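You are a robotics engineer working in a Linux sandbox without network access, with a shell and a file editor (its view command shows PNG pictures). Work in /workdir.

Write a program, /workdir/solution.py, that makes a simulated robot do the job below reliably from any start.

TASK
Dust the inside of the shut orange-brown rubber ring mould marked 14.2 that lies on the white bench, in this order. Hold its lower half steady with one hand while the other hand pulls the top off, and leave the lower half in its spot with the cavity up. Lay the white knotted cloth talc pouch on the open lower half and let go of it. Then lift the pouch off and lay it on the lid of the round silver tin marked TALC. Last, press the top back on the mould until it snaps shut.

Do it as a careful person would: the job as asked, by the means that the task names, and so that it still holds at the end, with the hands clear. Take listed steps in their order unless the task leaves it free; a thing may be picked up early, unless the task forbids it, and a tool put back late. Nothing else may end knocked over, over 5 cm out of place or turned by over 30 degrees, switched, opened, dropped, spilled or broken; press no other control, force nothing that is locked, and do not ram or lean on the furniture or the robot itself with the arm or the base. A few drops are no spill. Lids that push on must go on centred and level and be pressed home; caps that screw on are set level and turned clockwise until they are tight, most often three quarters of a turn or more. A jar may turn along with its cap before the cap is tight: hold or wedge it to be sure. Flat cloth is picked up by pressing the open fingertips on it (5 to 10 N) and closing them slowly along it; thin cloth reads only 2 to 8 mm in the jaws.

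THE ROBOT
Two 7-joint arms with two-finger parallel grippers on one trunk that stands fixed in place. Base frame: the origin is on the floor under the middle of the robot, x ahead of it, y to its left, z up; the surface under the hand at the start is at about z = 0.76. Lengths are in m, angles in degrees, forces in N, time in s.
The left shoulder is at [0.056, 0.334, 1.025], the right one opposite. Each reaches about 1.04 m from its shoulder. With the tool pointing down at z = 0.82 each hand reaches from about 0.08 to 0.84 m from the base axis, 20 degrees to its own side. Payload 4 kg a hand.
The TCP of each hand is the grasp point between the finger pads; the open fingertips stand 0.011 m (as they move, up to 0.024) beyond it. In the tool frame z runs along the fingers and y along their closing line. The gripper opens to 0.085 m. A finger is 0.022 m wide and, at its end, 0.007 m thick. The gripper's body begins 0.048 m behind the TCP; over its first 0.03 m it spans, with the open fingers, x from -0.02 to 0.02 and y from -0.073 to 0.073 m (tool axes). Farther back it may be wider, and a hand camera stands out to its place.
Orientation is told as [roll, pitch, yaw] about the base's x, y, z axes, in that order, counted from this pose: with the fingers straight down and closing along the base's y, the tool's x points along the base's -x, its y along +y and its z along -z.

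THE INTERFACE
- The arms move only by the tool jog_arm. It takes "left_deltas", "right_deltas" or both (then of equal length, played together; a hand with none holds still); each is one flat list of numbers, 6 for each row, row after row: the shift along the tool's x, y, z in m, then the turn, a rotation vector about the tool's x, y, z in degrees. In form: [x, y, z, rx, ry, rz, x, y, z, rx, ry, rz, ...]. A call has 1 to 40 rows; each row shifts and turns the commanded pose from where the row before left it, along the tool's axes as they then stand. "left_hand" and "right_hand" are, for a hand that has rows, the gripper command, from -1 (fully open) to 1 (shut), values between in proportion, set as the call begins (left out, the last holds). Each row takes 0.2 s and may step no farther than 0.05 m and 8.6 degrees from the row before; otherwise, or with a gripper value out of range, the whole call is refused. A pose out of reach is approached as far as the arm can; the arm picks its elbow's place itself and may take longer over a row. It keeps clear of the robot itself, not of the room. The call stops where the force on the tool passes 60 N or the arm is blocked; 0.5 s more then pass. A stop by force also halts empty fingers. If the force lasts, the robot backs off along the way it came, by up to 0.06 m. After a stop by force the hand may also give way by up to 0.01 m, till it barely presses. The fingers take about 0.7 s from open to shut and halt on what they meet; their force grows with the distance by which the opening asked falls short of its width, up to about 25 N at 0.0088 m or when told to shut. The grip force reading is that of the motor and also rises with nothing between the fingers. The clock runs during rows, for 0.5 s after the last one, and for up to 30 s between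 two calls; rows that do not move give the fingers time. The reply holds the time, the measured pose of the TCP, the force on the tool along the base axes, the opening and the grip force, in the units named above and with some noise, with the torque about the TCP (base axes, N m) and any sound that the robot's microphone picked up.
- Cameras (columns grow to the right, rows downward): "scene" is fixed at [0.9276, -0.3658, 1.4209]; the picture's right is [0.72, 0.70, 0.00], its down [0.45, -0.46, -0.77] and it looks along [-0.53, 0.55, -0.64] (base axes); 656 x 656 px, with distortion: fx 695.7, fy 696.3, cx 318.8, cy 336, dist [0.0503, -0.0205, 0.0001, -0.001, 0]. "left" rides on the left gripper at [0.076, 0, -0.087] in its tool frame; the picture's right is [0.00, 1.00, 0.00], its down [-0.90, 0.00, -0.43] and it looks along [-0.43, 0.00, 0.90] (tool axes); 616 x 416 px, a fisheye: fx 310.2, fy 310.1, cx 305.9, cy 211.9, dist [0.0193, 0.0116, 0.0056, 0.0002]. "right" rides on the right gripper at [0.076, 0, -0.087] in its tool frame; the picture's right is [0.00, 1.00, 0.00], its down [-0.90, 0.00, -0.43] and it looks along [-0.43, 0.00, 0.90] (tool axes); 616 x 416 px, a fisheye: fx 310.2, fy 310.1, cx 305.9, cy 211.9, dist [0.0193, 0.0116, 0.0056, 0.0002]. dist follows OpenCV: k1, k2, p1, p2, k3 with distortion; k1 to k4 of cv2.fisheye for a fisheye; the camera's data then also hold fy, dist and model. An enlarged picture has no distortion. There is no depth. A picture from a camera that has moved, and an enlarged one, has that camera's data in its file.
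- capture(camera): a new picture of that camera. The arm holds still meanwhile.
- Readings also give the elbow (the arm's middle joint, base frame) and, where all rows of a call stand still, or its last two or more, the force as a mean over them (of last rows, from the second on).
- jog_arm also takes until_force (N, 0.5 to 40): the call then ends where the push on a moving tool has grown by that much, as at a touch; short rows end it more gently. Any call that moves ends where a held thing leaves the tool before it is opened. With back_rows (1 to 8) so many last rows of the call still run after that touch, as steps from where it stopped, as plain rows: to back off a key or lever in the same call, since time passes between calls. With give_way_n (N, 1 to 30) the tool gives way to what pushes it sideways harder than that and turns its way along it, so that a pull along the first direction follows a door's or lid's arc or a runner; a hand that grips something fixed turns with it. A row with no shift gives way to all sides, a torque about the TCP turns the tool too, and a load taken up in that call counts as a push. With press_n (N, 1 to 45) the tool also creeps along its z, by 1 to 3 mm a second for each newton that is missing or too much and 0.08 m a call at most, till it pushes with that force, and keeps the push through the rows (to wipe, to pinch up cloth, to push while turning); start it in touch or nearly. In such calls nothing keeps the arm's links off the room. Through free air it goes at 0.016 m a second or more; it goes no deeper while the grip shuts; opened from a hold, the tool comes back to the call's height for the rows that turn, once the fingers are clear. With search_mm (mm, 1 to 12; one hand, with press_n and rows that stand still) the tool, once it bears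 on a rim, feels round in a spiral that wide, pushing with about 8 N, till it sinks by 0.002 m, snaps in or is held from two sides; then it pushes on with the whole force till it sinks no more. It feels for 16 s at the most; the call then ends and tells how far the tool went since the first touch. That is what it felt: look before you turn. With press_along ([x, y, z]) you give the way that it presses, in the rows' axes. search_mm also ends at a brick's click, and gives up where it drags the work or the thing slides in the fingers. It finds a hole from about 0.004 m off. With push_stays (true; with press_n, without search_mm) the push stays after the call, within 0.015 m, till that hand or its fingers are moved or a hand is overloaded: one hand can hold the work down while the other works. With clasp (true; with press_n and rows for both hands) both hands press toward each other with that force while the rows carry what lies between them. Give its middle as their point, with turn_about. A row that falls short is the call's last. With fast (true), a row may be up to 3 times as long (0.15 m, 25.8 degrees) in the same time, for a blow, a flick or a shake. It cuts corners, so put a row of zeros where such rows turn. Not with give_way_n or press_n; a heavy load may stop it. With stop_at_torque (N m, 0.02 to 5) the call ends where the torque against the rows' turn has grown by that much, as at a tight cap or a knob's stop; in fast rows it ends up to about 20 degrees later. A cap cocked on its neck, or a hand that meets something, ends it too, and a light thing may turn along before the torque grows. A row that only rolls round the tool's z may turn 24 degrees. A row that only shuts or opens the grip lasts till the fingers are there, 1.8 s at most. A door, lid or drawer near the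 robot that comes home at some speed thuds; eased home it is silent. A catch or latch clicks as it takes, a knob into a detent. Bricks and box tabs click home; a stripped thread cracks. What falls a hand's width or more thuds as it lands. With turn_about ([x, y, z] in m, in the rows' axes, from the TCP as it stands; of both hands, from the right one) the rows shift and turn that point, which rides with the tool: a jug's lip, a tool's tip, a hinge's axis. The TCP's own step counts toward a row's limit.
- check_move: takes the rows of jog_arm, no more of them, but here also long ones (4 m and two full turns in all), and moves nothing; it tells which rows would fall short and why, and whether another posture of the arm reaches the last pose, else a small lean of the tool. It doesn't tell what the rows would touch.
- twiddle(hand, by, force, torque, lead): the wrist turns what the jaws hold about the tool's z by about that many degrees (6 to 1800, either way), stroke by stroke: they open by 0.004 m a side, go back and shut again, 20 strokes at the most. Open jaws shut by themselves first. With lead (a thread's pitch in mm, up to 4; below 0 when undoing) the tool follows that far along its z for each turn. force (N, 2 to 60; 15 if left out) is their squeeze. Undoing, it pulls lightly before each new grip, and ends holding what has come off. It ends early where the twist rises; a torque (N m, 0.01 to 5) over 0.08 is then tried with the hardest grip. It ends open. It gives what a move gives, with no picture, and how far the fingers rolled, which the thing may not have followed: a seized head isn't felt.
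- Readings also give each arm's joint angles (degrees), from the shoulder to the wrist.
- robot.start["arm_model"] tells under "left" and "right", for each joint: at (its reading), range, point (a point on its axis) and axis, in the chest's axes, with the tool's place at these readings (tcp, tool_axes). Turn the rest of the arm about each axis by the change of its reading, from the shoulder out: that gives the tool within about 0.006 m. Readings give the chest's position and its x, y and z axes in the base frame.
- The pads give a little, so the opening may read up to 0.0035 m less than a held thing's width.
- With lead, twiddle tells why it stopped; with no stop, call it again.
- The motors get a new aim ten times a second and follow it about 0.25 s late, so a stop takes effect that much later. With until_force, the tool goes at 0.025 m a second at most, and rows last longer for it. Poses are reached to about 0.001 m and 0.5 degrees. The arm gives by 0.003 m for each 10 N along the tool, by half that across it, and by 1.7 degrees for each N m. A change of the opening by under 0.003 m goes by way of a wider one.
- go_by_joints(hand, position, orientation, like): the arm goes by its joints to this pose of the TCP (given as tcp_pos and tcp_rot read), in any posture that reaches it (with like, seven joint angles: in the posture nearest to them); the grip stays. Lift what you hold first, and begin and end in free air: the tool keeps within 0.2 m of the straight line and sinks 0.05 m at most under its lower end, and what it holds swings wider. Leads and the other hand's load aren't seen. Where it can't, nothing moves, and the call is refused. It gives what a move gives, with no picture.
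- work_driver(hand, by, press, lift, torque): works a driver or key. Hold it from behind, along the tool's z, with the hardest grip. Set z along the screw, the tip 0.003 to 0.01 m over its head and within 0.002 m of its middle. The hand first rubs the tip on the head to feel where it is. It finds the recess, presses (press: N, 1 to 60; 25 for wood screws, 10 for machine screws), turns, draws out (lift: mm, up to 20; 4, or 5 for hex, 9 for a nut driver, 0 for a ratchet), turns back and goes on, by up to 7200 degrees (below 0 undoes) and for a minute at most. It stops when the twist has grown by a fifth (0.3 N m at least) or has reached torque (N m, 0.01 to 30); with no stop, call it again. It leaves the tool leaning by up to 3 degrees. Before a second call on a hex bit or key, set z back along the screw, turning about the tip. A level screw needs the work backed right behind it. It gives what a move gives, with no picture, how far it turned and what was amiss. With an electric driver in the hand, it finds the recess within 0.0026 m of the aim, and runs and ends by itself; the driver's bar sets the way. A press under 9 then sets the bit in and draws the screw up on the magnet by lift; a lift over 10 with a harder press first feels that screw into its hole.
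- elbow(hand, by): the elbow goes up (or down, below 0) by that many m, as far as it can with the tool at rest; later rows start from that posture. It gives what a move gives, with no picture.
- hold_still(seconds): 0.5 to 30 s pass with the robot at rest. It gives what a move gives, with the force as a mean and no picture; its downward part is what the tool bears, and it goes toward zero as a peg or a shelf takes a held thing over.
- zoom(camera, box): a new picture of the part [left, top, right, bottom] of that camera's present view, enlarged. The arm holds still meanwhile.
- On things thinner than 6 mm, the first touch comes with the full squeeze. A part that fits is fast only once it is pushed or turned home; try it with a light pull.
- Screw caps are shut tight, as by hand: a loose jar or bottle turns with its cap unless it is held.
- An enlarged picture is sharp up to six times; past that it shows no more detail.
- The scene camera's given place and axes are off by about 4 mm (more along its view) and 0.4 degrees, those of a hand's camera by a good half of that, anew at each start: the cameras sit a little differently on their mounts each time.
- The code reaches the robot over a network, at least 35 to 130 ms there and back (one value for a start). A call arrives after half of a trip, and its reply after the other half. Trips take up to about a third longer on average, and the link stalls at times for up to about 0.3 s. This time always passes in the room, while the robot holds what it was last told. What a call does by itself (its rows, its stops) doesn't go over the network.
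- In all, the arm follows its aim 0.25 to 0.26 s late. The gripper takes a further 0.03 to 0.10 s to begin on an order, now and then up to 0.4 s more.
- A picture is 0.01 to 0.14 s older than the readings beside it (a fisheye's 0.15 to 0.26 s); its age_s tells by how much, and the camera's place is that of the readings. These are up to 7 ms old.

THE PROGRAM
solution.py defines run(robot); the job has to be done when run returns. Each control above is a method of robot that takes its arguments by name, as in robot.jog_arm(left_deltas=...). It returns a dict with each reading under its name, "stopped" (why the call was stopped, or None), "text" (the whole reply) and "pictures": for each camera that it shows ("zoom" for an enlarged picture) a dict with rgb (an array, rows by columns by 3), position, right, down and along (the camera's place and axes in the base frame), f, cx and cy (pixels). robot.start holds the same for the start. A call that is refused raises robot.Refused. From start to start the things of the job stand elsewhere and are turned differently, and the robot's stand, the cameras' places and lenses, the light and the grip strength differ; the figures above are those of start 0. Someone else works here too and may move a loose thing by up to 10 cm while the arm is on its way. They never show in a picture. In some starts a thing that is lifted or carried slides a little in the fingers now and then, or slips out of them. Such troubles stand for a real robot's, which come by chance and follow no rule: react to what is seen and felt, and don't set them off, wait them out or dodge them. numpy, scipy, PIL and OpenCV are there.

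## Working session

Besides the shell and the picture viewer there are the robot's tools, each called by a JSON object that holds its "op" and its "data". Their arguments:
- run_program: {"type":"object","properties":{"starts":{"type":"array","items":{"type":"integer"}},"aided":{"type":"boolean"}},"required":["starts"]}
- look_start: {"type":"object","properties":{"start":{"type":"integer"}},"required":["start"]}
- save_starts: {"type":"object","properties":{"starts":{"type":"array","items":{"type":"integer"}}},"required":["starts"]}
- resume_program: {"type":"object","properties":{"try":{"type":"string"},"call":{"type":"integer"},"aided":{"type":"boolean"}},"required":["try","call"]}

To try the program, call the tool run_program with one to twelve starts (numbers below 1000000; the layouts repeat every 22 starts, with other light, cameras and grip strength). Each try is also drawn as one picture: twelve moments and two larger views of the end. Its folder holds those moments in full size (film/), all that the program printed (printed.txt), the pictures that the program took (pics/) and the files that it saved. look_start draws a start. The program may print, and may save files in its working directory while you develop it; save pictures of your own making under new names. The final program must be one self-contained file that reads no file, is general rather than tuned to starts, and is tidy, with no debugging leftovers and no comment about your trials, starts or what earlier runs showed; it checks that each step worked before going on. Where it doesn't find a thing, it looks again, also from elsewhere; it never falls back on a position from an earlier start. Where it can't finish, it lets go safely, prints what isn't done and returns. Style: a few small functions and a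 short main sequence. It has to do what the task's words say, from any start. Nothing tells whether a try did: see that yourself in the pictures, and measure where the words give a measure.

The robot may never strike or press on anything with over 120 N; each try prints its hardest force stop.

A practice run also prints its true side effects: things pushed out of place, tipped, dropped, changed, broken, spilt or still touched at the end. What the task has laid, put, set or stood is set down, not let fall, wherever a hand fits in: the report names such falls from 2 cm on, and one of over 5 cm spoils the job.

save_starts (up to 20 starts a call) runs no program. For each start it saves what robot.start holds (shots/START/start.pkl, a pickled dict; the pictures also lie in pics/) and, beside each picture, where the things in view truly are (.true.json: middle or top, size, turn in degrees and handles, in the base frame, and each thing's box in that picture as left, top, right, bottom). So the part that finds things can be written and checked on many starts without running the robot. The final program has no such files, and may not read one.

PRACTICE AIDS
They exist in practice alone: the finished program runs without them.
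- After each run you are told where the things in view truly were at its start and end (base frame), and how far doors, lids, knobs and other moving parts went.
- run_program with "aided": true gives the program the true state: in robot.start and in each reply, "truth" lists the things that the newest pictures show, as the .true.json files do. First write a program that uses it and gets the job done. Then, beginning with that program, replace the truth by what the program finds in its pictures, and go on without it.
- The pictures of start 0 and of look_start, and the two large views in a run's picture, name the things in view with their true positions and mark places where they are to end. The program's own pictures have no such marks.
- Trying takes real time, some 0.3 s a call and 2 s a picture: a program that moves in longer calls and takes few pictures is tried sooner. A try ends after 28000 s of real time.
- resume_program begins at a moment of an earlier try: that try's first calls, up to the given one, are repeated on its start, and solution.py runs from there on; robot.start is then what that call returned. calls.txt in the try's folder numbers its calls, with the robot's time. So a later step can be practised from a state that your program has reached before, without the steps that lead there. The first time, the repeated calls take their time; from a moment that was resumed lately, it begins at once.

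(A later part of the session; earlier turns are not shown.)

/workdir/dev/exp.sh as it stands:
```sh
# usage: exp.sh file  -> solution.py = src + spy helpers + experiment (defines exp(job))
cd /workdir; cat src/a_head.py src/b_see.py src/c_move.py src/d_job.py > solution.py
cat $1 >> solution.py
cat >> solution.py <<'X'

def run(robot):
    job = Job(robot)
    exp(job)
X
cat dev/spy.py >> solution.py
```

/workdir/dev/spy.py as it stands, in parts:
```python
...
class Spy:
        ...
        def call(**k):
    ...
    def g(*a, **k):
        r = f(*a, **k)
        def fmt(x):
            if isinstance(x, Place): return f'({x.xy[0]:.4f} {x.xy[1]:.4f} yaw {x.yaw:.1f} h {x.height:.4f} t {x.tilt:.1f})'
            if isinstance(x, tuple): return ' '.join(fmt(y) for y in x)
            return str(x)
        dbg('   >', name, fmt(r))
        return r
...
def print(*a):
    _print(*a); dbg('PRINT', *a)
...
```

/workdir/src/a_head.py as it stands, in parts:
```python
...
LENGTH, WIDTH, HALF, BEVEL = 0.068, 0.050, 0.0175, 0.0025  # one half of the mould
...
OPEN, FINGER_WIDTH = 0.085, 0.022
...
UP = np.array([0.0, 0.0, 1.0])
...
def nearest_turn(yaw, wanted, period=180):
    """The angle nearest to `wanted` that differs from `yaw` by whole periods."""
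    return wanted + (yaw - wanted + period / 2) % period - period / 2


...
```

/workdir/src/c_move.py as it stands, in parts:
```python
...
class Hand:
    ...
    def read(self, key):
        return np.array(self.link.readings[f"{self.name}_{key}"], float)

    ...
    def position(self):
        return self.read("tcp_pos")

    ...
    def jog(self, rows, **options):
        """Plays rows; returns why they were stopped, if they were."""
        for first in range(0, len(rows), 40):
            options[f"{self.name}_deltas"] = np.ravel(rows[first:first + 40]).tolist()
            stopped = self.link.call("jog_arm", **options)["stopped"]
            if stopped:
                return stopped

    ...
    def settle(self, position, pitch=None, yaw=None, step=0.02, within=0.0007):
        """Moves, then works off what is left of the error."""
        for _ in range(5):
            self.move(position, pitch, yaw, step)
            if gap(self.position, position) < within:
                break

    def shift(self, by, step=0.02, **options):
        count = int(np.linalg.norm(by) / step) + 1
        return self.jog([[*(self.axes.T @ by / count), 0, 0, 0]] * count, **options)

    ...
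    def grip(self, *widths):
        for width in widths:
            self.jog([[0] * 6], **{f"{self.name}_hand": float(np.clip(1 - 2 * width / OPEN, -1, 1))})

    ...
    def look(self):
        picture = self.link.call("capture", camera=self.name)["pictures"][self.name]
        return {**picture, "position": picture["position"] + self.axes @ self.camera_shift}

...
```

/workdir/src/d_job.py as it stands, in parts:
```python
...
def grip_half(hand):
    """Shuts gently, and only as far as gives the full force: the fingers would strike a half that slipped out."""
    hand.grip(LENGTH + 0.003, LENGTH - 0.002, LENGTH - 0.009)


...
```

```bash
cd /workdir && for d in runs/0*; do [ -f $d/log.txt ] || continue; l=$(grep -m1 "heard: pop" $d/log.txt | sed -E -e 's/ J\[[^]]*\]//' -e 's/ \[.*\] \[.*\] F/ F/' -e "s/\['heard.*//" -e 's/<open_mould//' | cut -c1-90); [ -n "$l" ] && echo "$(basename $d) $l"; done; awk '/^def pull_top_off/,/^def [a-z_]+\(job, /' runs/012_start0/solution.py | head -40
```

```text
006_start2 26.5 right F [-0.8, 0.0, 0.5] T [-0.08, 0.01, 0.0] w 0.0678 32.4  j7 137.3 
007_start2 24.4 left F [0.3, -0.7, -3.7] T [0.08, 0.04, 0.02] w 0.0679 32.3  j7 -71.2 
008_start2 27.1 left F [0.3, 0.9, -1.3] T [-0.03, 0.0, 0.02] w 0.0678 32.1  j7 -72.1 
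010_start4 25 shift<run t35.4 L F[3.3, -1.3, -7.4] w0.0678 g23.2 
011_start1 24 shift<run t36.1 L F[0.0, -0.4, -0.8] w0.0681 g24.4 
011_start11 23 grip<run t35.6 R F[-0.2, 0.0, 0.0] w0.068 g12.0 
011_start14 20 shift<run t32.3 L F[0.0, -0.4, 0.0] w0.0681 g24.7 
011_start15 23 shift<run t35.8 L F[-0.2, -0.4, -0.8] w0.0681 g35.6 
011_start18 25 shift<run t38.2 L F[-0.8, 0.4, -1.6] w0.0678 g33.5 
011_start19 23 shift<run t35.8 L F[1.1, -0.2, -10.1] w0.0683 g32.1 
011_start7 20 shift<run t32.2 L F[0.4, -0.6, -5.2] w0.0678 g41.2 
011_start9 25 shift<run t36.8 L F[4.1, -0.1, -10.3] w0.068 g35.7 
012_start1 118 grip<grip_top<shut_mould t160.4 R F[-1.0, -0.5, -1.2] w0.0677 g25.4 
013_start0 24 shift<pull_top_off t45.0 L F[0.6, -0.2, -0.5] w0.0681 g24.3 
013_start1 26 grip<pull_top_off t44.5 R F[0.5, -1.0, -0.6] w0.0677 g7.4 
014_start14 25 shift<pull_top_off t45.8 L F[0.0, -0.5, -1.5] w0.0682 g24.9 
014_start2 27 grip<pull_top_off t45.5 R F[-1.8, 0.5, 0.5] w0.0682 g12.6 
014_start3 23 grip<pull_top_off t41.4 R F[-0.2, 1.1, 0.0] w0.0681 g11.1 
014_start4 31 shift<pull_top_off t50.0 L F[0.2, -0.1, -0.9] w0.0678 g22.4 
014_start7 26 shift<pull_top_off t46.0 L F[0.4, 0.5, -2.0] w0.0679 g40.2 
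014_start9 34 shift<pull_top_off t52.7 L F[0.6, 0.0, -10.4] w0.0681 g36.4 
016_start3 17 grip<exp<run t53.4 R F[-2.4, -1.3, -0.3] w0.0678 g11.7 
017_start3 9 shift<exp<run t45.9 L F[0.6, -0.2, -1.9] w0.0679 g27.9 
020_start15 29 shift<pull_top_off t48.1 L F[-0.1, 0.2, -2.0] w0.0679 g35.0 
020_start23 26 shift<pull_top_off t45.6 L F[2.9, 0.0, -4.4] w0.0682 g43.0 
020_start27 28 shift<pull_top_off t46.2 L F[0.6, 0.3, -5.1] w0.0681 g41.0 
020_start39 28 shift<pull_top_off t46.5 L F[0.4, 0.7, -0.9] w0.0678 g28.8 
020_start8 25 grip<pull_top_off t42.9 R F[-0.3, -0.3, -0.4] w0.0682 g5.0 
021_start104 23 shift<pull_top_off t40.1 L F[0.0, -0.5, -0.2] w0.0678 g26.7 
021_start19 29 shift<pull_top_off t44.4 L F[0.9, 0.5, -0.9] w0.068 g32.3 
021_start210 26 shift<pull_top_off t42.6 L F[1.8, -0.3, -0.8] w0.068 g38.8 
021_start321 26 shift<pull_top_off t44.5 L F[-1.6, -0.2, -0.9] w0.0678 g26.6 
021_start430 23 shift<pull_top_off t38.6 L F[1.2, 0.5, -3.8] w0.0682 g29.6 
021_start545 23 shift<pull_top_off t40.3 L F[-0.2, 0.2, 0.2] w0.0677 g19.8 
026_start1001 29 shift<pull_top_off t44.0 L F[2.0, 0.8, -5.5] w0.068 g34.5 
026_start1002 27 shift<pull_top_off t44.4 L F[1.5, 0.4, -4.7] w0.0675 g26.7 
026_start1003 25 shift<pull_top_off t42.6 L F[-1.8, 0.4, 1.3] w0.0681 g38.8 
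026_start1004 27 shift<pull_top_off t43.1 L F[-0.5, 0.9, -5.5] w0.0679 g32.6 
026_start1005 27 shift<pull_top_off t41.8 L F[0.1, -0.5, -3.6] w0.0682 g32.1 
026_start1006 25 grip<pull_top_off t40.2 R F[-0.8, -0.1, 0.0] w0.0682 g6.3 
026_start1007 30 grip<pull_top_off t48.1 R F[-2.9, -0.4, -0.2] w0.0681 g4.3 
026_start321 26 shift<pull_top_off t42.5 L F[0.2, -0.5, 1.1] w0.0689 g0.5 
def pull_top_off(job):
    """The right hand grips the lower half's ends from the side, the left the top's from above, and pulls."""
    left, right = job.left, job.right
    measure_shut_mould(job)
    middle, yaw, side = job.lower.xy, job.lower.yaw, np.append(job.side(), 0)
    hold = grip_point(middle - 0.0215 * job.side(), 0.001, 60, yaw - 90, LENGTH)
    pull = grip_point(middle + 0.002 * job.side(), HALF + 0.003, -18, yaw + 270, LENGTH)
    right.move(hold - 0.05 * side + 0.05 * UP, 60, yaw - 90)
    left.move(pull + 0.06 * side + 0.12 * UP, -18, yaw + 270)
    right.move(hold - 0.03 * side + 0.006 * UP)
    left.move(pull + 0.012 * side + 0.04 * UP)
    right.creep(hold + 0.002 * UP)
    left.creep(pull)
    _, top = find_halves(right.look())
    check(top and gap(top.xy, middle) < 0.004, "the mould is no longer where it was")
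    right.settle(hold)
    left.settle(pull)
    left.grip(LENGTH + 0.003, LENGTH - 0.002, 0)
    right.grip(LENGTH + 0.003, LENGTH - 0.003)
    check(holds_half(left) and holds_half(right), "the hands missed the mould")
    left.shift(0.014 * UP, 0.002)
    left.shift(0.008 * UP, 0.004)
    check(holds_half(left) and holds_half(right), "the top did not come off")
    right.let_go()
    job.park(right)
    left.move(pull + 0.011 * UP)
    lay_top_aside(job, left)


def grip_top(job, lowest):
```

```bash
cd /workdir && cat > dev/pops.py <<'X'
import re,glob,numpy as np
for d in sorted(glob.glob('runs/0[1-9]*')):
    try: L=open(d+'/log.txt').read().split('\n')
    except: continue
    last={}; rows=[]
    for l in L:
        m=re.match(r'(\d+) (\S+) t\S+ ([LR]) (\[.*?\]) (\[.*?\]) F(\[.*?\]) w(\S+) g(\S+)',l)
        if not m: continue
        r=dict(n=m[1],why=m[2],p=np.array(eval(m[4])),o=np.array(eval(m[5])),F=eval(m[6]),w=float(m[7]),g=float(m[8]))
        if m[3]=='R' and m[2].startswith('grip') and r['w']<0.0692 and 'L' in last and last['L']['w']<0.069 and last['L']['w']>0.066:
            a,b=last['L'],last['R']
            print(f"{d[5:]:15s} {'POP' if 'pop' in l else '   '} dx {1000*(b['p'][0]-a['p'][0]):5.1f} after {1000*(r['p'][0]-a['p'][0]):5.1f} dyaw {b['o'][2]-a['o'][2]:5.1f} rollR {b['o'][0]:4.1f} rollL {a['o'][0]:4.1f} zR {b['p'][2]:.4f} zL {a['p'][2]:.4f} dy {1000*(b['p'][1]-a['p'][1]):.1f} w0 {b['w']} w {r['w']} g {r['g']} gL {a['g']} F {r['F']} FL {a['F']}")
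            break
        last[m[3]]=r
X
python3 dev/pops.py
```

```text
010_start4          dx   0.6 after   0.8 dyaw   0.3 rollR  0.1 rollL  0.1 zR 0.7790 zL 0.8002 dy -44.1 w0 0.0711 w 0.068 g 9.3 gL 22.7 F [-1.7, -0.3, -0.8] FL [-0.2, 0.2, 0.6]
011_start1          dx  -0.3 after  -0.1 dyaw  -0.1 rollR -0.2 rollL  0.1 zR 0.7785 zL 0.8007 dy -43.7 w0 0.0712 w 0.0678 g 6.8 gL 24.9 F [1.0, 0.2, -0.5] FL [-0.5, 0.3, 1.0]
011_start11     POP dx  -0.2 after  -0.5 dyaw   0.9 rollR  1.2 rollL -0.6 zR 0.7789 zL 0.8002 dy -43.0 w0 0.0711 w 0.068 g 12.0 gL 39.5 F [-0.2, 0.0, 0.0] FL [-0.5, 0.5, -0.5]
011_start14         dx   0.3 after   0.1 dyaw   0.8 rollR  0.6 rollL  0.2 zR 0.7792 zL 0.8006 dy -43.8 w0 0.0713 w 0.0679 g 7.1 gL 25.1 F [-1.1, -0.6, -0.3] FL [0.2, 1.1, 0.2]
011_start15         dx  -0.3 after  -0.2 dyaw  -0.3 rollR -0.1 rollL -0.1 zR 0.7794 zL 0.8006 dy -44.4 w0 0.0712 w 0.0681 g 9.8 gL 35.4 F [-0.4, 0.1, -0.4] FL [-0.1, -0.4, -0.2]
011_start18         dx  -0.2 after  -0.2 dyaw  -0.5 rollR -0.6 rollL  0.2 zR 0.7791 zL 0.7990 dy -44.8 w0 0.0711 w 0.0682 g 13.5 gL 33.9 F [-0.6, -0.1, 0.2] FL [-0.5, 0.4, 0.1]
011_start19         dx   0.0 after  -0.2 dyaw   0.2 rollR  0.2 rollL  0.0 zR 0.7787 zL 0.7998 dy -43.2 w0 0.0713 w 0.0679 g 13.7 gL 32.7 F [1.1, -0.2, -0.3] FL [-0.8, 0.6, 2.1]
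011_start7          dx  -0.2 after   0.2 dyaw  -0.5 rollR -0.7 rollL  0.0 zR 0.7794 zL 0.8007 dy -43.5 w0 0.0712 w 0.0679 g 17.3 gL 40.7 F [1.0, -0.4, -1.0] FL [-0.2, -0.1, 3.0]
011_start9          dx   0.5 after   0.3 dyaw  -0.2 rollR -0.2 rollL -0.1 zR 0.7786 zL 0.8003 dy -43.1 w0 0.0715 w 0.068 g 11.1 gL 36.8 F [-0.8, -0.7, 0.7] FL [-1.3, -0.3, 0.2]
013_start0          dx   0.1 after   0.0 dyaw  -0.4 rollR -0.7 rollL -0.3 zR 0.7790 zL 0.8001 dy -43.9 w0 0.0711 w 0.068 g 6.7 gL 24.5 F [-0.6, 0.1, 0.5] FL [0.2, -0.6, -0.4]
013_start1      POP dx  -0.4 after  -0.1 dyaw   0.4 rollR  0.3 rollL  0.1 zR 0.7788 zL 0.8006 dy -42.8 w0 0.0712 w 0.0677 g 7.4 gL 25.3 F [0.5, -1.0, -0.6] FL [0.5, -1.0, 0.0]
014_start14         dx  -0.3 after   0.1 dyaw  -0.6 rollR -0.8 rollL -0.2 zR 0.7783 zL 0.8007 dy -43.8 w0 0.0712 w 0.0681 g 6.8 gL 25.1 F [-0.1, -0.2, -0.6] FL [0.0, -0.2, 2.6]
014_start2      POP dx   0.6 after   0.4 dyaw  -0.5 rollR -0.3 rollL -0.5 zR 0.7793 zL 0.8002 dy -43.9 w0 0.0712 w 0.0682 g 12.6 gL 31.5 F [-1.8, 0.5, 0.5] FL [1.1, 0.0, -0.3]
014_start3      POP dx   0.1 after   0.0 dyaw   0.1 rollR -0.1 rollL  0.1 zR 0.7795 zL 0.7996 dy -44.4 w0 0.0714 w 0.0681 g 11.1 gL 28.1 F [-0.2, 1.1, 0.0] FL [-0.1, -0.6, -0.3]
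014_start4          dx  -0.3 after   0.0 dyaw   0.1 rollR -0.1 rollL  0.0 zR 0.7794 zL 0.8002 dy -43.0 w0 0.0713 w 0.0681 g 8.6 gL 23.0 F [0.6, -0.7, 0.6] FL [0.6, 0.1, 0.9]
014_start7          dx  -0.3 after   0.1 dyaw   0.3 rollR -0.3 rollL  0.5 zR 0.7794 zL 0.8008 dy -44.1 w0 0.0713 w 0.0683 g 17.0 gL 41.4 F [0.3, 0.5, -0.3] FL [-1.4, 1.6, 3.0]
014_start9          dx  -0.8 after  -0.4 dyaw   0.4 rollR  0.3 rollL -0.2 zR 0.7789 zL 0.8005 dy -43.5 w0 0.0715 w 0.0679 g 15.0 gL 36.2 F [0.8, 0.1, -0.5] FL [0.8, -0.1, 0.6]
016_start3          dx   0.8 after   0.5 dyaw  -0.3 rollR -0.1 rollL -0.1 zR 0.7793 zL 0.8006 dy -44.1 w0 0.0715 w 0.068 g 11.5 gL 28.1 F [-2.4, 0.8, -0.2] FL [-0.2, 0.0, 0.2]
017_start3          dx   0.7 after   0.3 dyaw  -0.3 rollR -0.1 rollL -0.1 zR 0.7793 zL 0.8006 dy -44.1 w0 0.0715 w 0.0679 g 5.9 gL 28.1 F [0.1, 0.3, -0.6] FL [-0.1, 0.0, 0.2]
020_start15         dx   0.0 after   0.0 dyaw  -0.4 rollR -0.7 rollL -0.1 zR 0.7793 zL 0.8005 dy -43.9 w0 0.0714 w 0.0682 g 6.1 gL 35.4 F [0.1, -0.2, -1.3] FL [-0.3, 0.4, 1.4]
020_start23         dx   0.3 after  -0.2 dyaw  -0.1 rollR -0.3 rollL  0.0 zR 0.7786 zL 0.8001 dy -44.4 w0 0.0712 w 0.0681 g 7.4 gL 42.8 F [-0.9, -0.9, -0.1] FL [-0.2, 0.4, 1.1]
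020_start27         dx   0.1 after   0.1 dyaw  -0.1 rollR  0.3 rollL  0.3 zR 0.7789 zL 0.8002 dy -43.8 w0 0.0713 w 0.0679 g 7.5 gL 40.8 F [-0.4, 0.3, -0.1] FL [-0.1, -0.1, 1.6]
020_start39         dx  -0.3 after  -0.2 dyaw  -0.2 rollR -0.2 rollL  0.2 zR 0.7787 zL 0.8000 dy -43.6 w0 0.0712 w 0.0679 g 4.7 gL 28.2 F [0.2, -0.3, -0.1] FL [0.1, 0.2, 0.4]
020_start8      POP dx   0.1 after  -0.2 dyaw   0.8 rollR  0.8 rollL  0.1 zR 0.7794 zL 0.7998 dy -43.9 w0 0.0715 w 0.0682 g 5.0 gL 26.0 F [-0.3, -0.3, -0.4] FL [-0.8, -0.9, 0.6]
021_start104        dx  -0.7 after  -0.2 dyaw   0.1 rollR -0.1 rollL  0.0 zR 0.7790 zL 0.8010 dy -44.5 w0 0.0712 w 0.0678 g 4.9 gL 26.6 F [0.8, -0.2, 1.1] FL [-0.8, -0.1, 3.0]
021_start19         dx   0.0 after  -0.2 dyaw  -0.7 rollR -0.6 rollL  0.2 zR 0.7790 zL 0.7988 dy -43.1 w0 0.0714 w 0.0679 g 5.6 gL 32.6 F [-0.1, -0.1, 0.1] FL [-0.7, -0.3, 0.8]
021_start210        dx   0.2 after   0.2 dyaw   0.6 rollR  0.7 rollL  0.1 zR 0.7787 zL 0.8004 dy -42.9 w0 0.0711 w 0.0682 g 7.2 gL 38.9 F [-0.2, 0.9, 0.7] FL [0.4, 0.7, 3.0]
021_start321        dx  -0.4 after  -0.1 dyaw   0.2 rollR  0.3 rollL  0.0 zR 0.7785 zL 0.8007 dy -43.3 w0 0.0711 w 0.0679 g 4.8 gL 27.0 F [0.1, -0.3, 0.5] FL [0.8, 0.9, 1.1]
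021_start430        dx   0.4 after   0.2 dyaw  -0.6 rollR -0.8 rollL -0.1 zR 0.7790 zL 0.7999 dy -43.0 w0 0.0709 w 0.068 g 5.4 gL 29.4 F [-1.4, -0.1, -0.5] FL [-0.1, -0.2, 0.7]
021_start545        dx  -0.1 after   0.0 dyaw  -0.4 rollR -0.4 rollL -0.1 zR 0.7795 zL 0.8001 dy -43.3 w0 0.0711 w 0.0682 g 2.0 gL 20.4 F [0.6, 0.2, -0.8] FL [-0.8, -0.1, -0.2]
026_start1001       dx  -0.2 after  -0.4 dyaw   0.2 rollR  0.0 rollL  0.0 zR 0.7790 zL 0.8001 dy -43.7 w0 0.071 w 0.068 g 6.1 gL 34.1 F [-1.3, -0.1, 0.2] FL [-0.3, 0.6, 0.7]
026_start1002       dx   0.6 after   0.4 dyaw  -0.2 rollR -0.1 rollL -0.1 zR 0.7787 zL 0.8003 dy -44.4 w0 0.0711 w 0.0678 g 5.3 gL 27.3 F [-0.5, -0.1, 0.6] FL [1.0, 0.7, 0.4]
026_start1003       dx  -0.3 after   0.0 dyaw  -0.5 rollR -0.3 rollL  0.5 zR 0.7791 zL 0.8001 dy -42.5 w0 0.0712 w 0.0678 g 7.0 gL 38.9 F [0.6, -0.5, 0.2] FL [-1.3, 0.0, -0.5]
026_start1004       dx  -0.6 after  -0.3 dyaw  -0.1 rollR -0.2 rollL -0.3 zR 0.7792 zL 0.8008 dy -43.4 w0 0.0711 w 0.0679 g 5.3 gL 32.1 F [1.1, -0.1, 0.2] FL [-0.3, 0.0, 0.8]
026_start1005       dx   0.2 after   0.2 dyaw  -0.6 rollR -0.4 rollL  0.2 zR 0.7790 zL 0.8003 dy -44.0 w0 0.0712 w 0.0681 g 5.6 gL 32.3 F [0.4, 0.6, 1.4] FL [-0.4, 0.8, -0.3]
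026_start1006   POP dx   0.3 after   0.0 dyaw   0.3 rollR  0.4 rollL  0.1 zR 0.7790 zL 0.8006 dy -44.0 w0 0.0714 w 0.0682 g 6.3 gL 33.2 F [-0.8, -0.1, 0.0] FL [0.5, -0.1, -0.1]
026_start1007   POP dx   1.8 after   0.9 dyaw   0.2 rollR -0.1 rollL  0.0 zR 0.7794 zL 0.8001 dy -43.6 w0 0.0713 w 0.0681 g 4.3 gL 27.9 F [-2.9, -0.4, -0.2] FL [-0.1, 0.4, -0.5]
026_start321        dx  -1.1 after  -0.5 dyaw   0.3 rollR  0.7 rollL -0.2 zR 0.7788 zL 0.8002 dy -43.7 w0 0.0713 w 0.0678 g 3.9 gL 26.8 F [2.5, -0.2, 0.7] FL [-0.3, 0.3, 1.1]
```

```bash
cd /workdir && ls -la dev/e*.py; for r in 016 017 018 019; do echo "== $r"; awk '/^def exp/,/^def run/' runs/${r}_start3/solution.py | head -32; done; cat runs/026_start1006/calls.txt | sed -n 14,27p | cut -c1-150
```

```text
-rw-r--r-- 1 agent agent 1337 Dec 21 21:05 dev/e1.py
-rw-r--r-- 1 agent agent  365 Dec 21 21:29 dev/e2.py
-rw-r--r-- 1 agent agent  908 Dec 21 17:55 dev/e3.py
-rw-r--r-- 1 agent agent 1586 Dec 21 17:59 dev/e4.py
-rw-r--r-- 1 agent agent 2930 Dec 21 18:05 dev/e5.py
-rw-r--r-- 1 agent agent 2666 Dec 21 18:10 dev/e6.py
== 016
def exp(job):
    L, R = job.left, job.right
    L.yaw = nearest_turn(L.yaw, 270, 360)
    pl, pr = L.position, R.position
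    def both(w):
        v = float(np.clip(1 - 2 * w / OPEN, -1, 1))
        job.link.call("jog_arm", left_deltas=[0]*6, right_deltas=[0]*6, left_hand=v, right_hand=v)
    for variant in "ABAB":
        res = []
        for dx in (0, 0.001, -0.001, 0.0005):
            both(0.076)
            low = SPY.T['low']['centre']
            R.settle(pr + [dx, 0, 0]); L.settle(pl)
            log = ''
            seq = {'A': [(L, .071), (L, .066), (L, 0), (R, .071), (R, .065)], 'B': [(R, .071), (R, .065), (L, .071), (L, .066), (L, 0)]}[variant]
            for h, w in seq:
                was = job.link.shut
                h.grip(w)
                if was and not job.link.shut: log += f'POP at {h.name} {w}'
            res.append((dx, log, round(R.position[0] - L.position[0], 4), SPY.T['low']['centre'], SPY.T['low'].get('yaw')))
            R.grip(0.076)
            if not job.link.shut:
                L.jog([[0] * 6] * 6, press_n=14)
                if not job.link.shut: print('no resnap'); print(variant, res); return
        print(variant, res)

def run(robot):
== 017
def exp(job):
    L, R = job.left, job.right
    L.yaw = nearest_turn(L.yaw, 270, 360)
    pl, pr = L.position, R.position
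    def both(w):
        v = float(np.clip(1 - 2 * w / OPEN, -1, 1))
        job.link.call("jog_arm", left_deltas=[0]*6, right_deltas=[0]*6, left_hand=v, right_hand=v)
    m0 = np.array(SPY.T['low']['centre'])
    for variant in "WLWLWLWLWLWL":
        both(0.076)
        d = np.array(SPY.T['low']['centre']) - m0; d[2] = 0
        R.settle(pr + d); L.settle(pl + d)
        log = ''
        L.grip(.071, .066, 0)
        if variant == 'L':
            L.shift(0.005 * UP, 0.002)
        if not job.link.shut: log += 'POP early '
        for w in ((.071, .0665) if variant == 'W' else (.071, .066, 0.06)):
            was = job.link.shut
            R.grip(w)
            if was and not job.link.shut: log += f'POP at {w} '
        log += f"g{R.read('finger_force')} "
        for i in range(7):
            was = job.link.shut
            L.shift(0.002 * UP, 0.0021)
            log += f"{L.read('contact_force')[2]:.0f}/{SPY.T['low']['centre'][2]*1000-770:.0f}{'*' if was and not job.link.shut else ''} "
        R.grip(0.076)
        log += f"low {SPY.T['low']['centre']} {SPY.T['low'].get('yaw')} top tilt {SPY.T['top'].get('tilt')}"
        print(variant, log)
        d = np.array(SPY.T['low']['centre']) - SPY.T['top']['centre']; d[2] = 0
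        L.move(L.position + d)
        L.touch_down(0.025)
== 018
def exp(job):
    L, R = job.left, job.right
    L.yaw = nearest_turn(L.yaw, 180, 360)
    def j(t): print(t, L.position, L.read('joint angles'), L.read('elbow'))
    j('start')
    for near in ([0.51, -0.05], [0.745, 0.15], [0.51, -0.05], [0.46, -0.15], [0.745, 0.15], [0.46, -0.15], [0.40, 0.0], [0.45, 0.3]):
        for eye in np.array(near) + np.array([[-0.04, 0], [-0.08, 0.025], [-0.08, -0.025]]):
            try:
                L.move(above(eye - (tool_axes(30, 180) @ CAMERA)[:2], 0.16), 30, 180)
            except Mishap as m: print(m)
        j(near)

def run(robot):
== 019
def exp(job):
    L, R = job.left, job.right
    L.yaw = nearest_turn(L.yaw, 180, 360)
    print(L.read('joint angles'))
    L.home = {"position": np.array([0.4896, 0.2357, 1.005]), "orientation": np.zeros(3), "like": np.array([-16.29, 25.69, -42.71, 88.55, 17.92, 72.8, 151.07])}
    L.let_go(); L.unwind()
    print(L.read('joint angles'), L.position, L.read('tcp_rot'))
    job.lower = Place(np.array([0.519, -0.05]), 0, HALF); job.top = Place(np.array([0.52, -0.16]), 0, HALF); job.pouch = job.lower
    R.yaw = -90; job.link.shut = False
    attempt(job, put_pouch_on_tin)

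def run(robot):
14 29.7 s jog_arm
15 29.8 s capture
16 31.2 s jog_arm
17 32.2 s jog_arm
18 33.2 s jog_arm
19 34.2 s jog_arm
20 35.1 s jog_arm
21 36.1 s jog_arm
22 37.3 s jog_arm
23 38.2 s jog_arm
24 39.2 s jog_arm
25 40.2 s jog_arm
26 42.3 s jog_arm
27 45.0 s jog_arm
```

```bash
cd /workdir && cat > dev/e2.py <<'X'

def exp(job):
    L, R = job.left, job.right
    L.yaw = nearest_turn(L.yaw, 270, 360); L.pitch = -18; R.pitch = 60
    pl, pr, yr = L.position, R.position, R.yaw
    pr = pr + [pl[0] - pr[0], 0, 0]
    def both(w):
        v = float(np.clip(1 - 2 * w / OPEN, -1, 1))
        job.link.call("jog_arm", left_deltas=[0]*6, right_deltas=[0]*6, left_hand=v, right_hand=v)
    m0 = np.array(SPY.T['low']['centre'])
    res = {}
    for dx, dyaw in [(0, 0), (1, 0.5), (-1, 0.5), (0.5, 1), (1.5, 0), (-1.5, 0), (0, -1), (0.5, 0.5), (0, 1), (1, -0.5), (0, 0.3), (-0.5, 1)]:
        for variant in "NP":
            both(0.076)
            d = np.array(SPY.T['low']['centre']) - m0; d[2] = 0
            R.settle(pr + d + [dx / 1000, 0, 0], yaw=yr + dyaw); L.settle(pl + d)
            grip_half(L)
            log = '' if job.link.shut else 'L!'
            if variant == 'P':
                L.shift(-0.003 * UP)
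                log += f"{L.read('contact_force')[2]:.0f}N"
                if not job.link.shut: log += 'p!'
            R.grip(LENGTH + 0.003, LENGTH - 0.0015)
            log += '' if job.link.shut else ' POP'
            log += f" {1000 * (R.position[0] - L.position[0]):.1f}"
            res.setdefault(variant, []).append(log)
            R.grip(0.076)
            if not job.link.shut:
                L.jog([[0] * 6] * 6, press_n=14)
                if not job.link.shut: print('no resnap', res); return
    for k in res: print(k, res[k])
X
bash dev/exp.sh dev/e2.py
```

```text
(no output)
```

{"op": "resume_program", "data": {"try": "026_start1006", "call": 20, "aided": true}}

```text
start 1006: the program ran to its end; ended at 340 s after 294 calls; force stops 0; side effects: spare mould/cap is still touched; picture: runs/027_start1006/film.png
truly, at the start (base frame, m): ring mould middle [0.57, -0.1, 0.77], turned -90.0 degrees; talc pouch middle [0.622, 0.218, 0.778]; talc tin lid middle [0.795, 0.1, 0.778], turned -90.0 degrees; emergency stop middle [0.755, 0.363, 1.057], slid to 0.0 (shut 0.0, open 0.007); mould top middle [0.57, -0.1, 0.786], turned -90.0 degrees; power switch middle [0.745, 0.372, 0.964], turned to 90.0 degrees (shut 0.0, open 90.0); heat key middle [0.797, 0.409, 0.989], slid to -0.0 (shut 0.0, open 0.002); fan key middle [0.817, 0.431, 0.989], slid to -0.0 (shut 0.0, open 0.002); back key middle [0.836, 0.453, 0.989], slid to -0.0 (shut 0.0, open 0.002); time plus key middle [0.832, 0.457, 0.963], slid to -0.0 (shut 0.0, open 0.002); talc tin middle [0.795, 0.1, 0.771], turned -90.0 degrees; stop key middle [0.856, 0.475, 0.989], slid to -0.0 (shut 0.0, open 0.002); temp minus key middle [0.852, 0.479, 0.963], slid to -0.0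 (shut 0.0, open 0.002)
truly, at the end (base frame, m): ring mould middle [0.561, -0.106, 0.77], turned -89.0 degrees; talc pouch middle [0.622, 0.218, 0.778]; talc tin lid middle [0.795, 0.1, 0.778], turned -90.0 degrees; mould top middle [0.561, -0.106, 0.786], turned -89.0 degrees; wax ring middle [0.791, -0.06, 0.767], turned -104.0 degrees; wax ring middle [0.796, -0.019, 0.767], turned -82.0 degrees; steel ring tray middle [0.8, -0.07, 0.768], turned -88.0 degrees; bench scale tare button middle [0.784, -0.325, 0.779], slid to -0.0 (shut 0.0, open 0.002); talc tin middle [0.795, 0.1, 0.771], turned -90.0 degrees; bench scale middle [0.87, -0.27, 0.769], turned -90.0 degrees; wax offcut middle [0.902, -0.003, 0.764], turned -50.0 degrees; top unit drawer middle [0.727, -0.42, 0.612], slid to -0.0 (shut 0.0, open 0.37); rubber stamp middle [0.79, -0.44, 0.796], turned -84.0 degrees; ring size mandrel middle [0.97, -0.08, 0.837], turned -90.0 degrees; wax offcut middle [0.952, 0.089, 0.767], turned -120.0 degrees; wax offcut middle [0.931, 0.129, 0.767], turned -80.0 degrees
truly, parts that move: emergency stop slides from 0 (shut) to 7 (open) mm: 0 at the start, 0 to 0 on the way, 0 at the end; power switch turns from 0 (shut) to 90 (open) degrees: 90 at the start, 90 to 90 on the way, 90 at the end; heat key slides from 0 (shut) to 2 (open) mm: -0 at the start, -0 to -0 on the way, -0 at the end; fan key slides from 0 (shut) to 2 (open) mm: -0 at the start, -0 to -0 on the way, -0 at the end; back key slides from 0 (shut) to 2 (open) mm: -0 at the start, -0 to -0 on the way, -0 at the end; time plus key slides from 0 (shut) to 2 (open) mm: -0 at the start, -0 to -0 on the way, -0 at the end; stop key slides from 0 (shut) to 2 (open) mm: -0 at the start, -0 to -0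 on the way, -0 at the end; temp minus key slides from 0 (shut) to 2 (open) mm: -0 at the start, -0 to -0 on the way, -0 at the end
N ['L! POP 0.2', ' 0.1', ' 0.0', ' 0.8', ' 0.4', ' POP 0.3', ' -0.3', ' 0.2', ' 0.7', ' 0.7', ' POP 0.3', ' 0.6']
P ['4N -0.1', '4N 0.8', '6N 0.4', '5N 0.5', '5N 0.4', '5N 0.0', '5N 0.1', '6N 0.5', '4N 0.9', '5N 0.2', 'L!3Np! 0.2', '3N 0.4']
```

```bash
cd /workdir && cut -c1-420 runs/016_start3/printed.txt; cat runs/017_start3/printed.txt | cut -c1-150; grep -n -B6 -m1 "heard: pop" runs/027_start1006/log.txt | sed -E -e 's/ J\[[^]]*\]//' | cut -c1-170
cat > dev/e2.py <<'X'

def exp(job):
    L, R = job.left, job.right
    L.yaw = nearest_turn(L.yaw, 270, 360); L.pitch = -18; R.pitch = 60
    pl, pr, yr, yl = L.position, R.position, R.yaw, L.yaw
    def both(w):
        v = float(np.clip(1 - 2 * w / OPEN, -1, 1))
        job.link.call("jog_arm", left_deltas=[0]*6, right_deltas=[0]*6, left_hand=v, right_hand=v)
    m0 = np.array(SPY.T['low']['centre']); y0 = SPY.T['low']['yaw']
    res = []
    rng = np.random.default_rng(1)
    for i in range(26):
        both(0.078)
        d = np.array(SPY.T['low']['centre']) - m0; d[2] = 0; dy = SPY.T['low']['yaw'] - y0
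        e = rng.normal(0, 0.0007, 2) @ np.eye(3)[:2]; ey = rng.normal(0, 0.5)
        R.settle(pr + d + e, yaw=yr + dy + ey); L.settle(pl + d + e, yaw=yl + dy + ey)
        log = ''
        for tag, h, w in [('R71', R, .071), ('R66', R, .0665), ('L71', L, .071), ('L66', L, .066), ('L59', L, .059)]:
            was = job.link.shut
            h.grip(w)
            if was and not job.link.shut: log += tag
        res.append(log)
        R.grip(0.076)
        if not job.link.shut:
            L.jog([[0] * 6] * 6, press_n=14)
            if not job.link.shut: print('no resnap', res); return
    print(res)
X
bash dev/exp.sh dev/e2.py
```

```text
A [(0, '', np.float64(0.0002), [0.519, -0.05, 0.77], -90.0), (0.001, 'POP at right 0.065', np.float64(0.0002), [0.52, -0.05, 0.77], -90.0), (-0.001, '', np.float64(0.0), [0.519, -0.05, 0.77], -90.0), (0.0005, '', np.float64(0.0001), [0.519, -0.05, 0.77], -90.0)]
B [(0, 'POP at right 0.065', np.float64(0.0001), [0.519, -0.051, 0.77], -90.0), (0.001, '', np.float64(-0.0002), [0.52, -0.05, 0.77], -90.0), (-0.001, '', np.float64(-0.0001), [0.519, -0.05, 0.77], -90.0), (0.0005, 'POP at left 0.066', np.float64(0.0007), [0.52, -0.05, 0.77], -89.0)]
A [(0, '', np.float64(0.0002), [0.52, -0.051, 0.77], -89.0), (0.001, '', np.float64(0.0), [0.52, -0.051, 0.77], -90.0), (-0.001, '', np.float64(0.0003), [0.519, -0.051, 0.77], -89.0), (0.0005, 'POP at right 0.065', np.float64(0.0002), [0.52, -0.051, 0.77], -89.0)]
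B [(0, '', np.float64(0.0004), [0.52, -0.051, 0.77], -89.0), (0.001, 'POP at right 0.065', np.float64(0.0002), [0.52, -0.051, 0.77], -89.0), (-0.001, '', np.float64(0.0001), [0.519, -0.05, 0.77], -90.0), (0.0005, '', np.float64(-0.0001), [0.52, -0.05, 0.77], -90.0)]
W g5.9 -2/0* -5/2 -5/1 -5/1 -1/0 0/0 -1/0 low [0.519, -0.05, 0.77] -90.0 top tilt 0
L POP at 0.066 g28.2 -2/5 -5/6 -6/6 2/4 -1/4 -1/4 -1/4 low [0.519, -0.052, 0.77] -89.0 top tilt 0
W g3.4 0/0* -3/1 -3/1 -1/0 -1/0 0/0 -1/0 low [0.518, -0.052, 0.77] -89.0 top tilt 0
L POP at 0.06 g28.9 -5/6 -7/7 -7/7 -9/8 -9/8 -1/4 -1/4 low [0.517, -0.052, 0.77] -89.0 top tilt 4
W g4.4 -1/0* -0/0 -1/0 -1/0 -1/0 -1/0 -0/0 low [0.516, -0.052, 0.77] -89.0 top tilt 0
L POP at 0.066 g28.3 -4/5 -6/6 -8/7 -9/8 -8/7 -7/7 0/3 low [0.516, -0.053, 0.77] -89.0 top tilt 6
W g3.4 0/0* -2/0 -4/1 -0/0 -0/0 -0/0 -0/0 low [0.516, -0.054, 0.77] -89.0 top tilt 0
L POP at 0.06 g27.9 -6/6 -6/7 -7/8 -8/8 -8/8 -1/4 1/4 low [0.516, -0.055, 0.77] -89.0 top tilt 3
W g4.2 -3/1 -1/0* -2/0 -1/0 -1/0 -1/0 -0/0 low [0.515, -0.056, 0.77] -89.0 top tilt 0
L POP at 0.066 g28.0 -4/3 -7/5 -9/6 -11/7 -11/8 -12/8 -12/8 low [0.517, -0.057, 0.77] -91.0 top tilt 5
W POP at 0.0665 g5.4 -3/1 -4/1 -1/0 1/0 0/0 -1/0 -1/0 low [0.517, -0.057, 0.77] -90.0 top tilt 0
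L POP at 0.066 g28.4 -2/3 -6/5 -8/6 -8/6 -9/6 -0/3 -2/3 low [0.518, -0.059, 0.77] -90.0 top tilt 2
1-1 both<exp<run t36.0 L [0.5694, -0.0922, 0.8008] [-0.1, -17.9, -89.7] F[-0.2, -0.4, -0.3] w0.0766 g0.2 t36.0 R [0.5696, -0.1358, 0.7794] [0.7, 60.2, -89.5] F[-0.6, -0.8
2-2 move<settle<exp t37.0 R [0.5699, -0.1358, 0.7794] [-0.2, 60.0, -89.7] F[0.8, 0.0, -0.9] w0.0765 g0.0  
3-3 move<settle<exp t37.9 L [0.5694, -0.0922, 0.8008] [-0.1, -17.9, -89.7] F[0.0, 0.4, -0.6] w0.0766 g0.0  
4-4 grip<grip_half<exp t38.7 L [0.5699, -0.0918, 0.8004] [0.1, -18.2, -89.8] F[0.6, -0.1, -0.7] w0.071 g0.0  
5:5 grip<grip_half<exp t40.6 L [0.5697, -0.0916, 0.8014] [0.1, -18.2, -89.8] F[1.1, -0.2, 2.0] w0.0679 g10.6 ['heard: pop'] 
```

{"op": "resume_program", "data": {"try": "026_start1006", "call": 20, "aided": true}}

```text
start 1006: the program ran to its end; ended at 380 s after 311 calls; force stops 0; side effects: spare mould/cap is still touched; picture: runs/028_start1006/film.png
truly, at the start (base frame, m): ring mould middle [0.57, -0.1, 0.77], turned -90.0 degrees; talc pouch middle [0.622, 0.218, 0.778]; talc tin lid middle [0.795, 0.1, 0.778], turned -90.0 degrees; emergency stop middle [0.755, 0.363, 1.057], slid to 0.0 (shut 0.0, open 0.007); mould top middle [0.57, -0.1, 0.786], turned -90.0 degrees; power switch middle [0.745, 0.372, 0.964], turned to 90.0 degrees (shut 0.0, open 90.0); heat key middle [0.797, 0.409, 0.989], slid to -0.0 (shut 0.0, open 0.002); fan key middle [0.817, 0.431, 0.989], slid to -0.0 (shut 0.0, open 0.002); back key middle [0.836, 0.453, 0.989], slid to -0.0 (shut 0.0, open 0.002); time plus key middle [0.832, 0.457, 0.963], slid to -0.0 (shut 0.0, open 0.002); talc tin middle [0.795, 0.1, 0.771], turned -90.0 degrees; stop key middle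 [0.856, 0.475, 0.989], slid to -0.0 (shut 0.0, open 0.002); temp minus key middle [0.852, 0.479, 0.963], slid to -0.0 (shut 0.0, open 0.002)
truly, at the end (base frame, m): ring mould middle [0.554, -0.101, 0.77], turned -91.0 degrees; talc pouch middle [0.622, 0.218, 0.778]; talc tin lid middle [0.795, 0.1, 0.778], turned -90.0 degrees; mould top middle [0.554, -0.101, 0.786], turned -91.0 degrees; wax ring middle [0.791, -0.06, 0.767], turned -104.0 degrees; wax ring middle [0.796, -0.019, 0.767], turned -82.0 degrees; steel ring tray middle [0.8, -0.07, 0.768], turned -88.0 degrees; talc tin middle [0.795, 0.1, 0.771], turned -90.0 degrees; bench scale middle [0.87, -0.27, 0.769], turned -90.0 degrees; wax offcut middle [0.902, -0.003, 0.764], turned -50.0 degrees; rubber stamp middle [0.79, -0.44, 0.796], turned -84.0 degrees; ring size mandrel middle [0.97, -0.08, 0.837], turned -90.0 degrees; wax offcut middle [0.952, 0.089, 0.767], turned -120.0 degrees; wax offcut middle [0.931, 0.129, 0.767], turned -80.0 degrees; scrap wax tub middle [0.95, 0.11, 0.787], turned -95.0 degrees
truly, parts that move: emergency stop slides from 0 (shut) to 7 (open) mm: 0 at the start, 0 to 0 on the way, 0 at the end; power switch turns from 0 (shut) to 90 (open) degrees: 90 at the start, 90 to 90 on the way, 90 at the end; heat key slides from 0 (shut) to 2 (open) mm: -0 at the start, -0 to -0 on the way, -0 at the end; fan key slides from 0 (shut) to 2 (open) mm: -0 at the start, -0 to -0 on the way, -0 at the end; back key slides from 0 (shut) to 2 (open) mm: -0 at the start, -0 to -0 on the way, -0 at the end; time plus key slides from 0 (shut) to 2 (open) mm: -0 at the start, -0 to -0 on the way, -0 at the end; stop key slides from 0 (shut) to 2 (open) mm: -0 at the start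, -0 to -0 on the way, -0 at the end; temp minus key slides from 0 (shut) to 2 (open) mm: -0 at the start, -0 to -0 on the way, -0 at the end
['R66', 'R66', 'R66', '', 'R66', 'R66', 'R66', 'R66', 'L71', 'R66', '', '', 'R66', 'R66', 'L66', 'R66', 'R66', 'R66', '', 'L66', 'R66', 'L59', 'R66', 'R66', 'R66', 'L71']
```

```bash
cd /workdir && cat > dev/e2.py <<'X'

def exp(job):
    L, R = job.left, job.right
    L.yaw = nearest_turn(L.yaw, 270, 360); L.pitch = -18; R.pitch = 60
    pl, pr, yr, yl = L.position, R.position, R.yaw, L.yaw
    def both(w):
        v = float(np.clip(1 - 2 * w / OPEN, -1, 1))
        job.link.call("jog_arm", left_deltas=[0]*6, right_deltas=[0]*6, left_hand=v, right_hand=v)
    m0 = np.array(SPY.T['low']['centre']); y0 = SPY.T['low']['yaw']
    res = []
    rng = np.random.default_rng(2)
    for i in range(40):
        both(0.078)
        R.look()
        d = np.array(SPY.T['low']['centre']) - m0; d[2] = 0; dy = SPY.T['low']['yaw'] - y0
        e = rng.normal(0, 0.0005, 2) @ np.eye(3)[:2]; ey = rng.normal(0, 0.4)
        R.settle(pr + d + e, yaw=yr + dy + ey); L.settle(pl + d + e, yaw=yl + dy + ey)
        log = ''
        for tag, h, w in [('L71', L, .071), ('L67', L, .067), ('L59', L, .059), ('P', L, None), ('R71', R, .071), ('R66', R, .0665), ('U', L, None)]:
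            was = job.link.shut
            if tag == 'P': L.shift(-0.004 * UP); log += f"{L.read('contact_force')[2]:.0f}"
            elif tag == 'U': L.shift(0.003 * UP, 0.0016)
            else: h.grip(w)
            if was and not job.link.shut: log += ' ' + tag
            if not was and job.link.shut: log += ' snap' + tag
        res.append(log)
        R.grip(0.076)
        if not job.link.shut:
            L.jog([[0] * 6] * 6, press_n=14)
            if not job.link.shut: print('no resnap', res); return
    print(res)
X
bash dev/exp.sh dev/e2.py
```

```text
(no output)
```

{"op": "resume_program", "data": {"try": "026_start1006", "call": 20, "aided": true}}

```text
start 1006: the program ran to its end; ended at 589 s after 573 calls; force stops 0; side effects: spare mould/cap is still touched; picture: runs/029_start1006/film.png
truly, at the start (base frame, m): ring mould middle [0.57, -0.1, 0.77], turned -90.0 degrees; talc pouch middle [0.622, 0.218, 0.778]; talc tin lid middle [0.795, 0.1, 0.778], turned -90.0 degrees; emergency stop middle [0.755, 0.363, 1.057], slid to 0.0 (shut 0.0, open 0.007); mould top middle [0.57, -0.1, 0.786], turned -90.0 degrees; power switch middle [0.745, 0.372, 0.964], turned to 90.0 degrees (shut 0.0, open 90.0); heat key middle [0.797, 0.409, 0.989], slid to -0.0 (shut 0.0, open 0.002); fan key middle [0.817, 0.431, 0.989], slid to -0.0 (shut 0.0, open 0.002); back key middle [0.836, 0.453, 0.989], slid to -0.0 (shut 0.0, open 0.002); time plus key middle [0.832, 0.457, 0.963], slid to -0.0 (shut 0.0, open 0.002); talc tin middle [0.795, 0.1, 0.771], turned -90.0 degrees; stop key middle [0.856, 0.475, 0.989], slid to -0.0 (shut 0.0, open 0.002); temp minus key middle [0.852, 0.479, 0.963], slid to -0.0 (shut 0.0,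 open 0.002)
truly, at the end (base frame, m): ring mould middle [0.548, -0.115, 0.77], turned -89.0 degrees; talc pouch middle [0.622, 0.218, 0.778]; talc tin lid middle [0.795, 0.1, 0.778], turned -90.0 degrees; mould top middle [0.548, -0.115, 0.786], turned -89.0 degrees; wax ring middle [0.791, -0.06, 0.767], turned -104.0 degrees; wax ring middle [0.796, -0.019, 0.767], turned -82.0 degrees; steel ring tray middle [0.8, -0.07, 0.768], turned -88.0 degrees; talc tin middle [0.795, 0.1, 0.771], turned -90.0 degrees; bench scale middle [0.87, -0.27, 0.769], turned -90.0 degrees; wax offcut middle [0.902, -0.003, 0.764], turned -50.0 degrees; rubber stamp middle [0.79, -0.44, 0.796], turned -84.0 degrees; ring size mandrel middle [0.97, -0.08, 0.837], turned -90.0 degrees; wax offcut middle [0.952, 0.089, 0.767], turned -120.0 degrees; wax offcut middle [0.931, 0.129, 0.767], turned -80.0 degrees
truly, parts that move: emergency stop slides from 0 (shut) to 7 (open) mm: 0 at the start, 0 to 0 on the way, 0 at the end; power switch turns from 0 (shut) to 90 (open) degrees: 90 at the start, 90 to 90 on the way, 90 at the end; heat key slides from 0 (shut) to 2 (open) mm: -0 at the start, -0 to -0 on the way, -0 at the end; fan key slides from 0 (shut) to 2 (open) mm: -0 at the start, -0 to -0 on the way, -0 at the end; back key slides from 0 (shut) to 2 (open) mm: -0 at the start, -0 to -0 on the way, -0 at the end; time plus key slides from 0 (shut) to 2 (open) mm: -0 at the start, -0 to -0 on the way, -0 at the end; stop key slides from 0 (shut) to 2 (open) mm: -0 at the start, -0 to -0 on the way, -0 at the end; temp minus key slides from 0 (shut) to 2 (open) mm: -0 at the start, -0 to -0 on the way, -0 at the end
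['6', '7', '6', '6', '7', '6', '9', '5', '5', '6', '5', '6', '5', '6', '8', '5', '6', '9', '5', '8', '8', '5', '6', '8', '6', '5', '7', '6', '6', '6', '5', '7', '6', '7', '6', '6', '7', '6', '6', '8']
```

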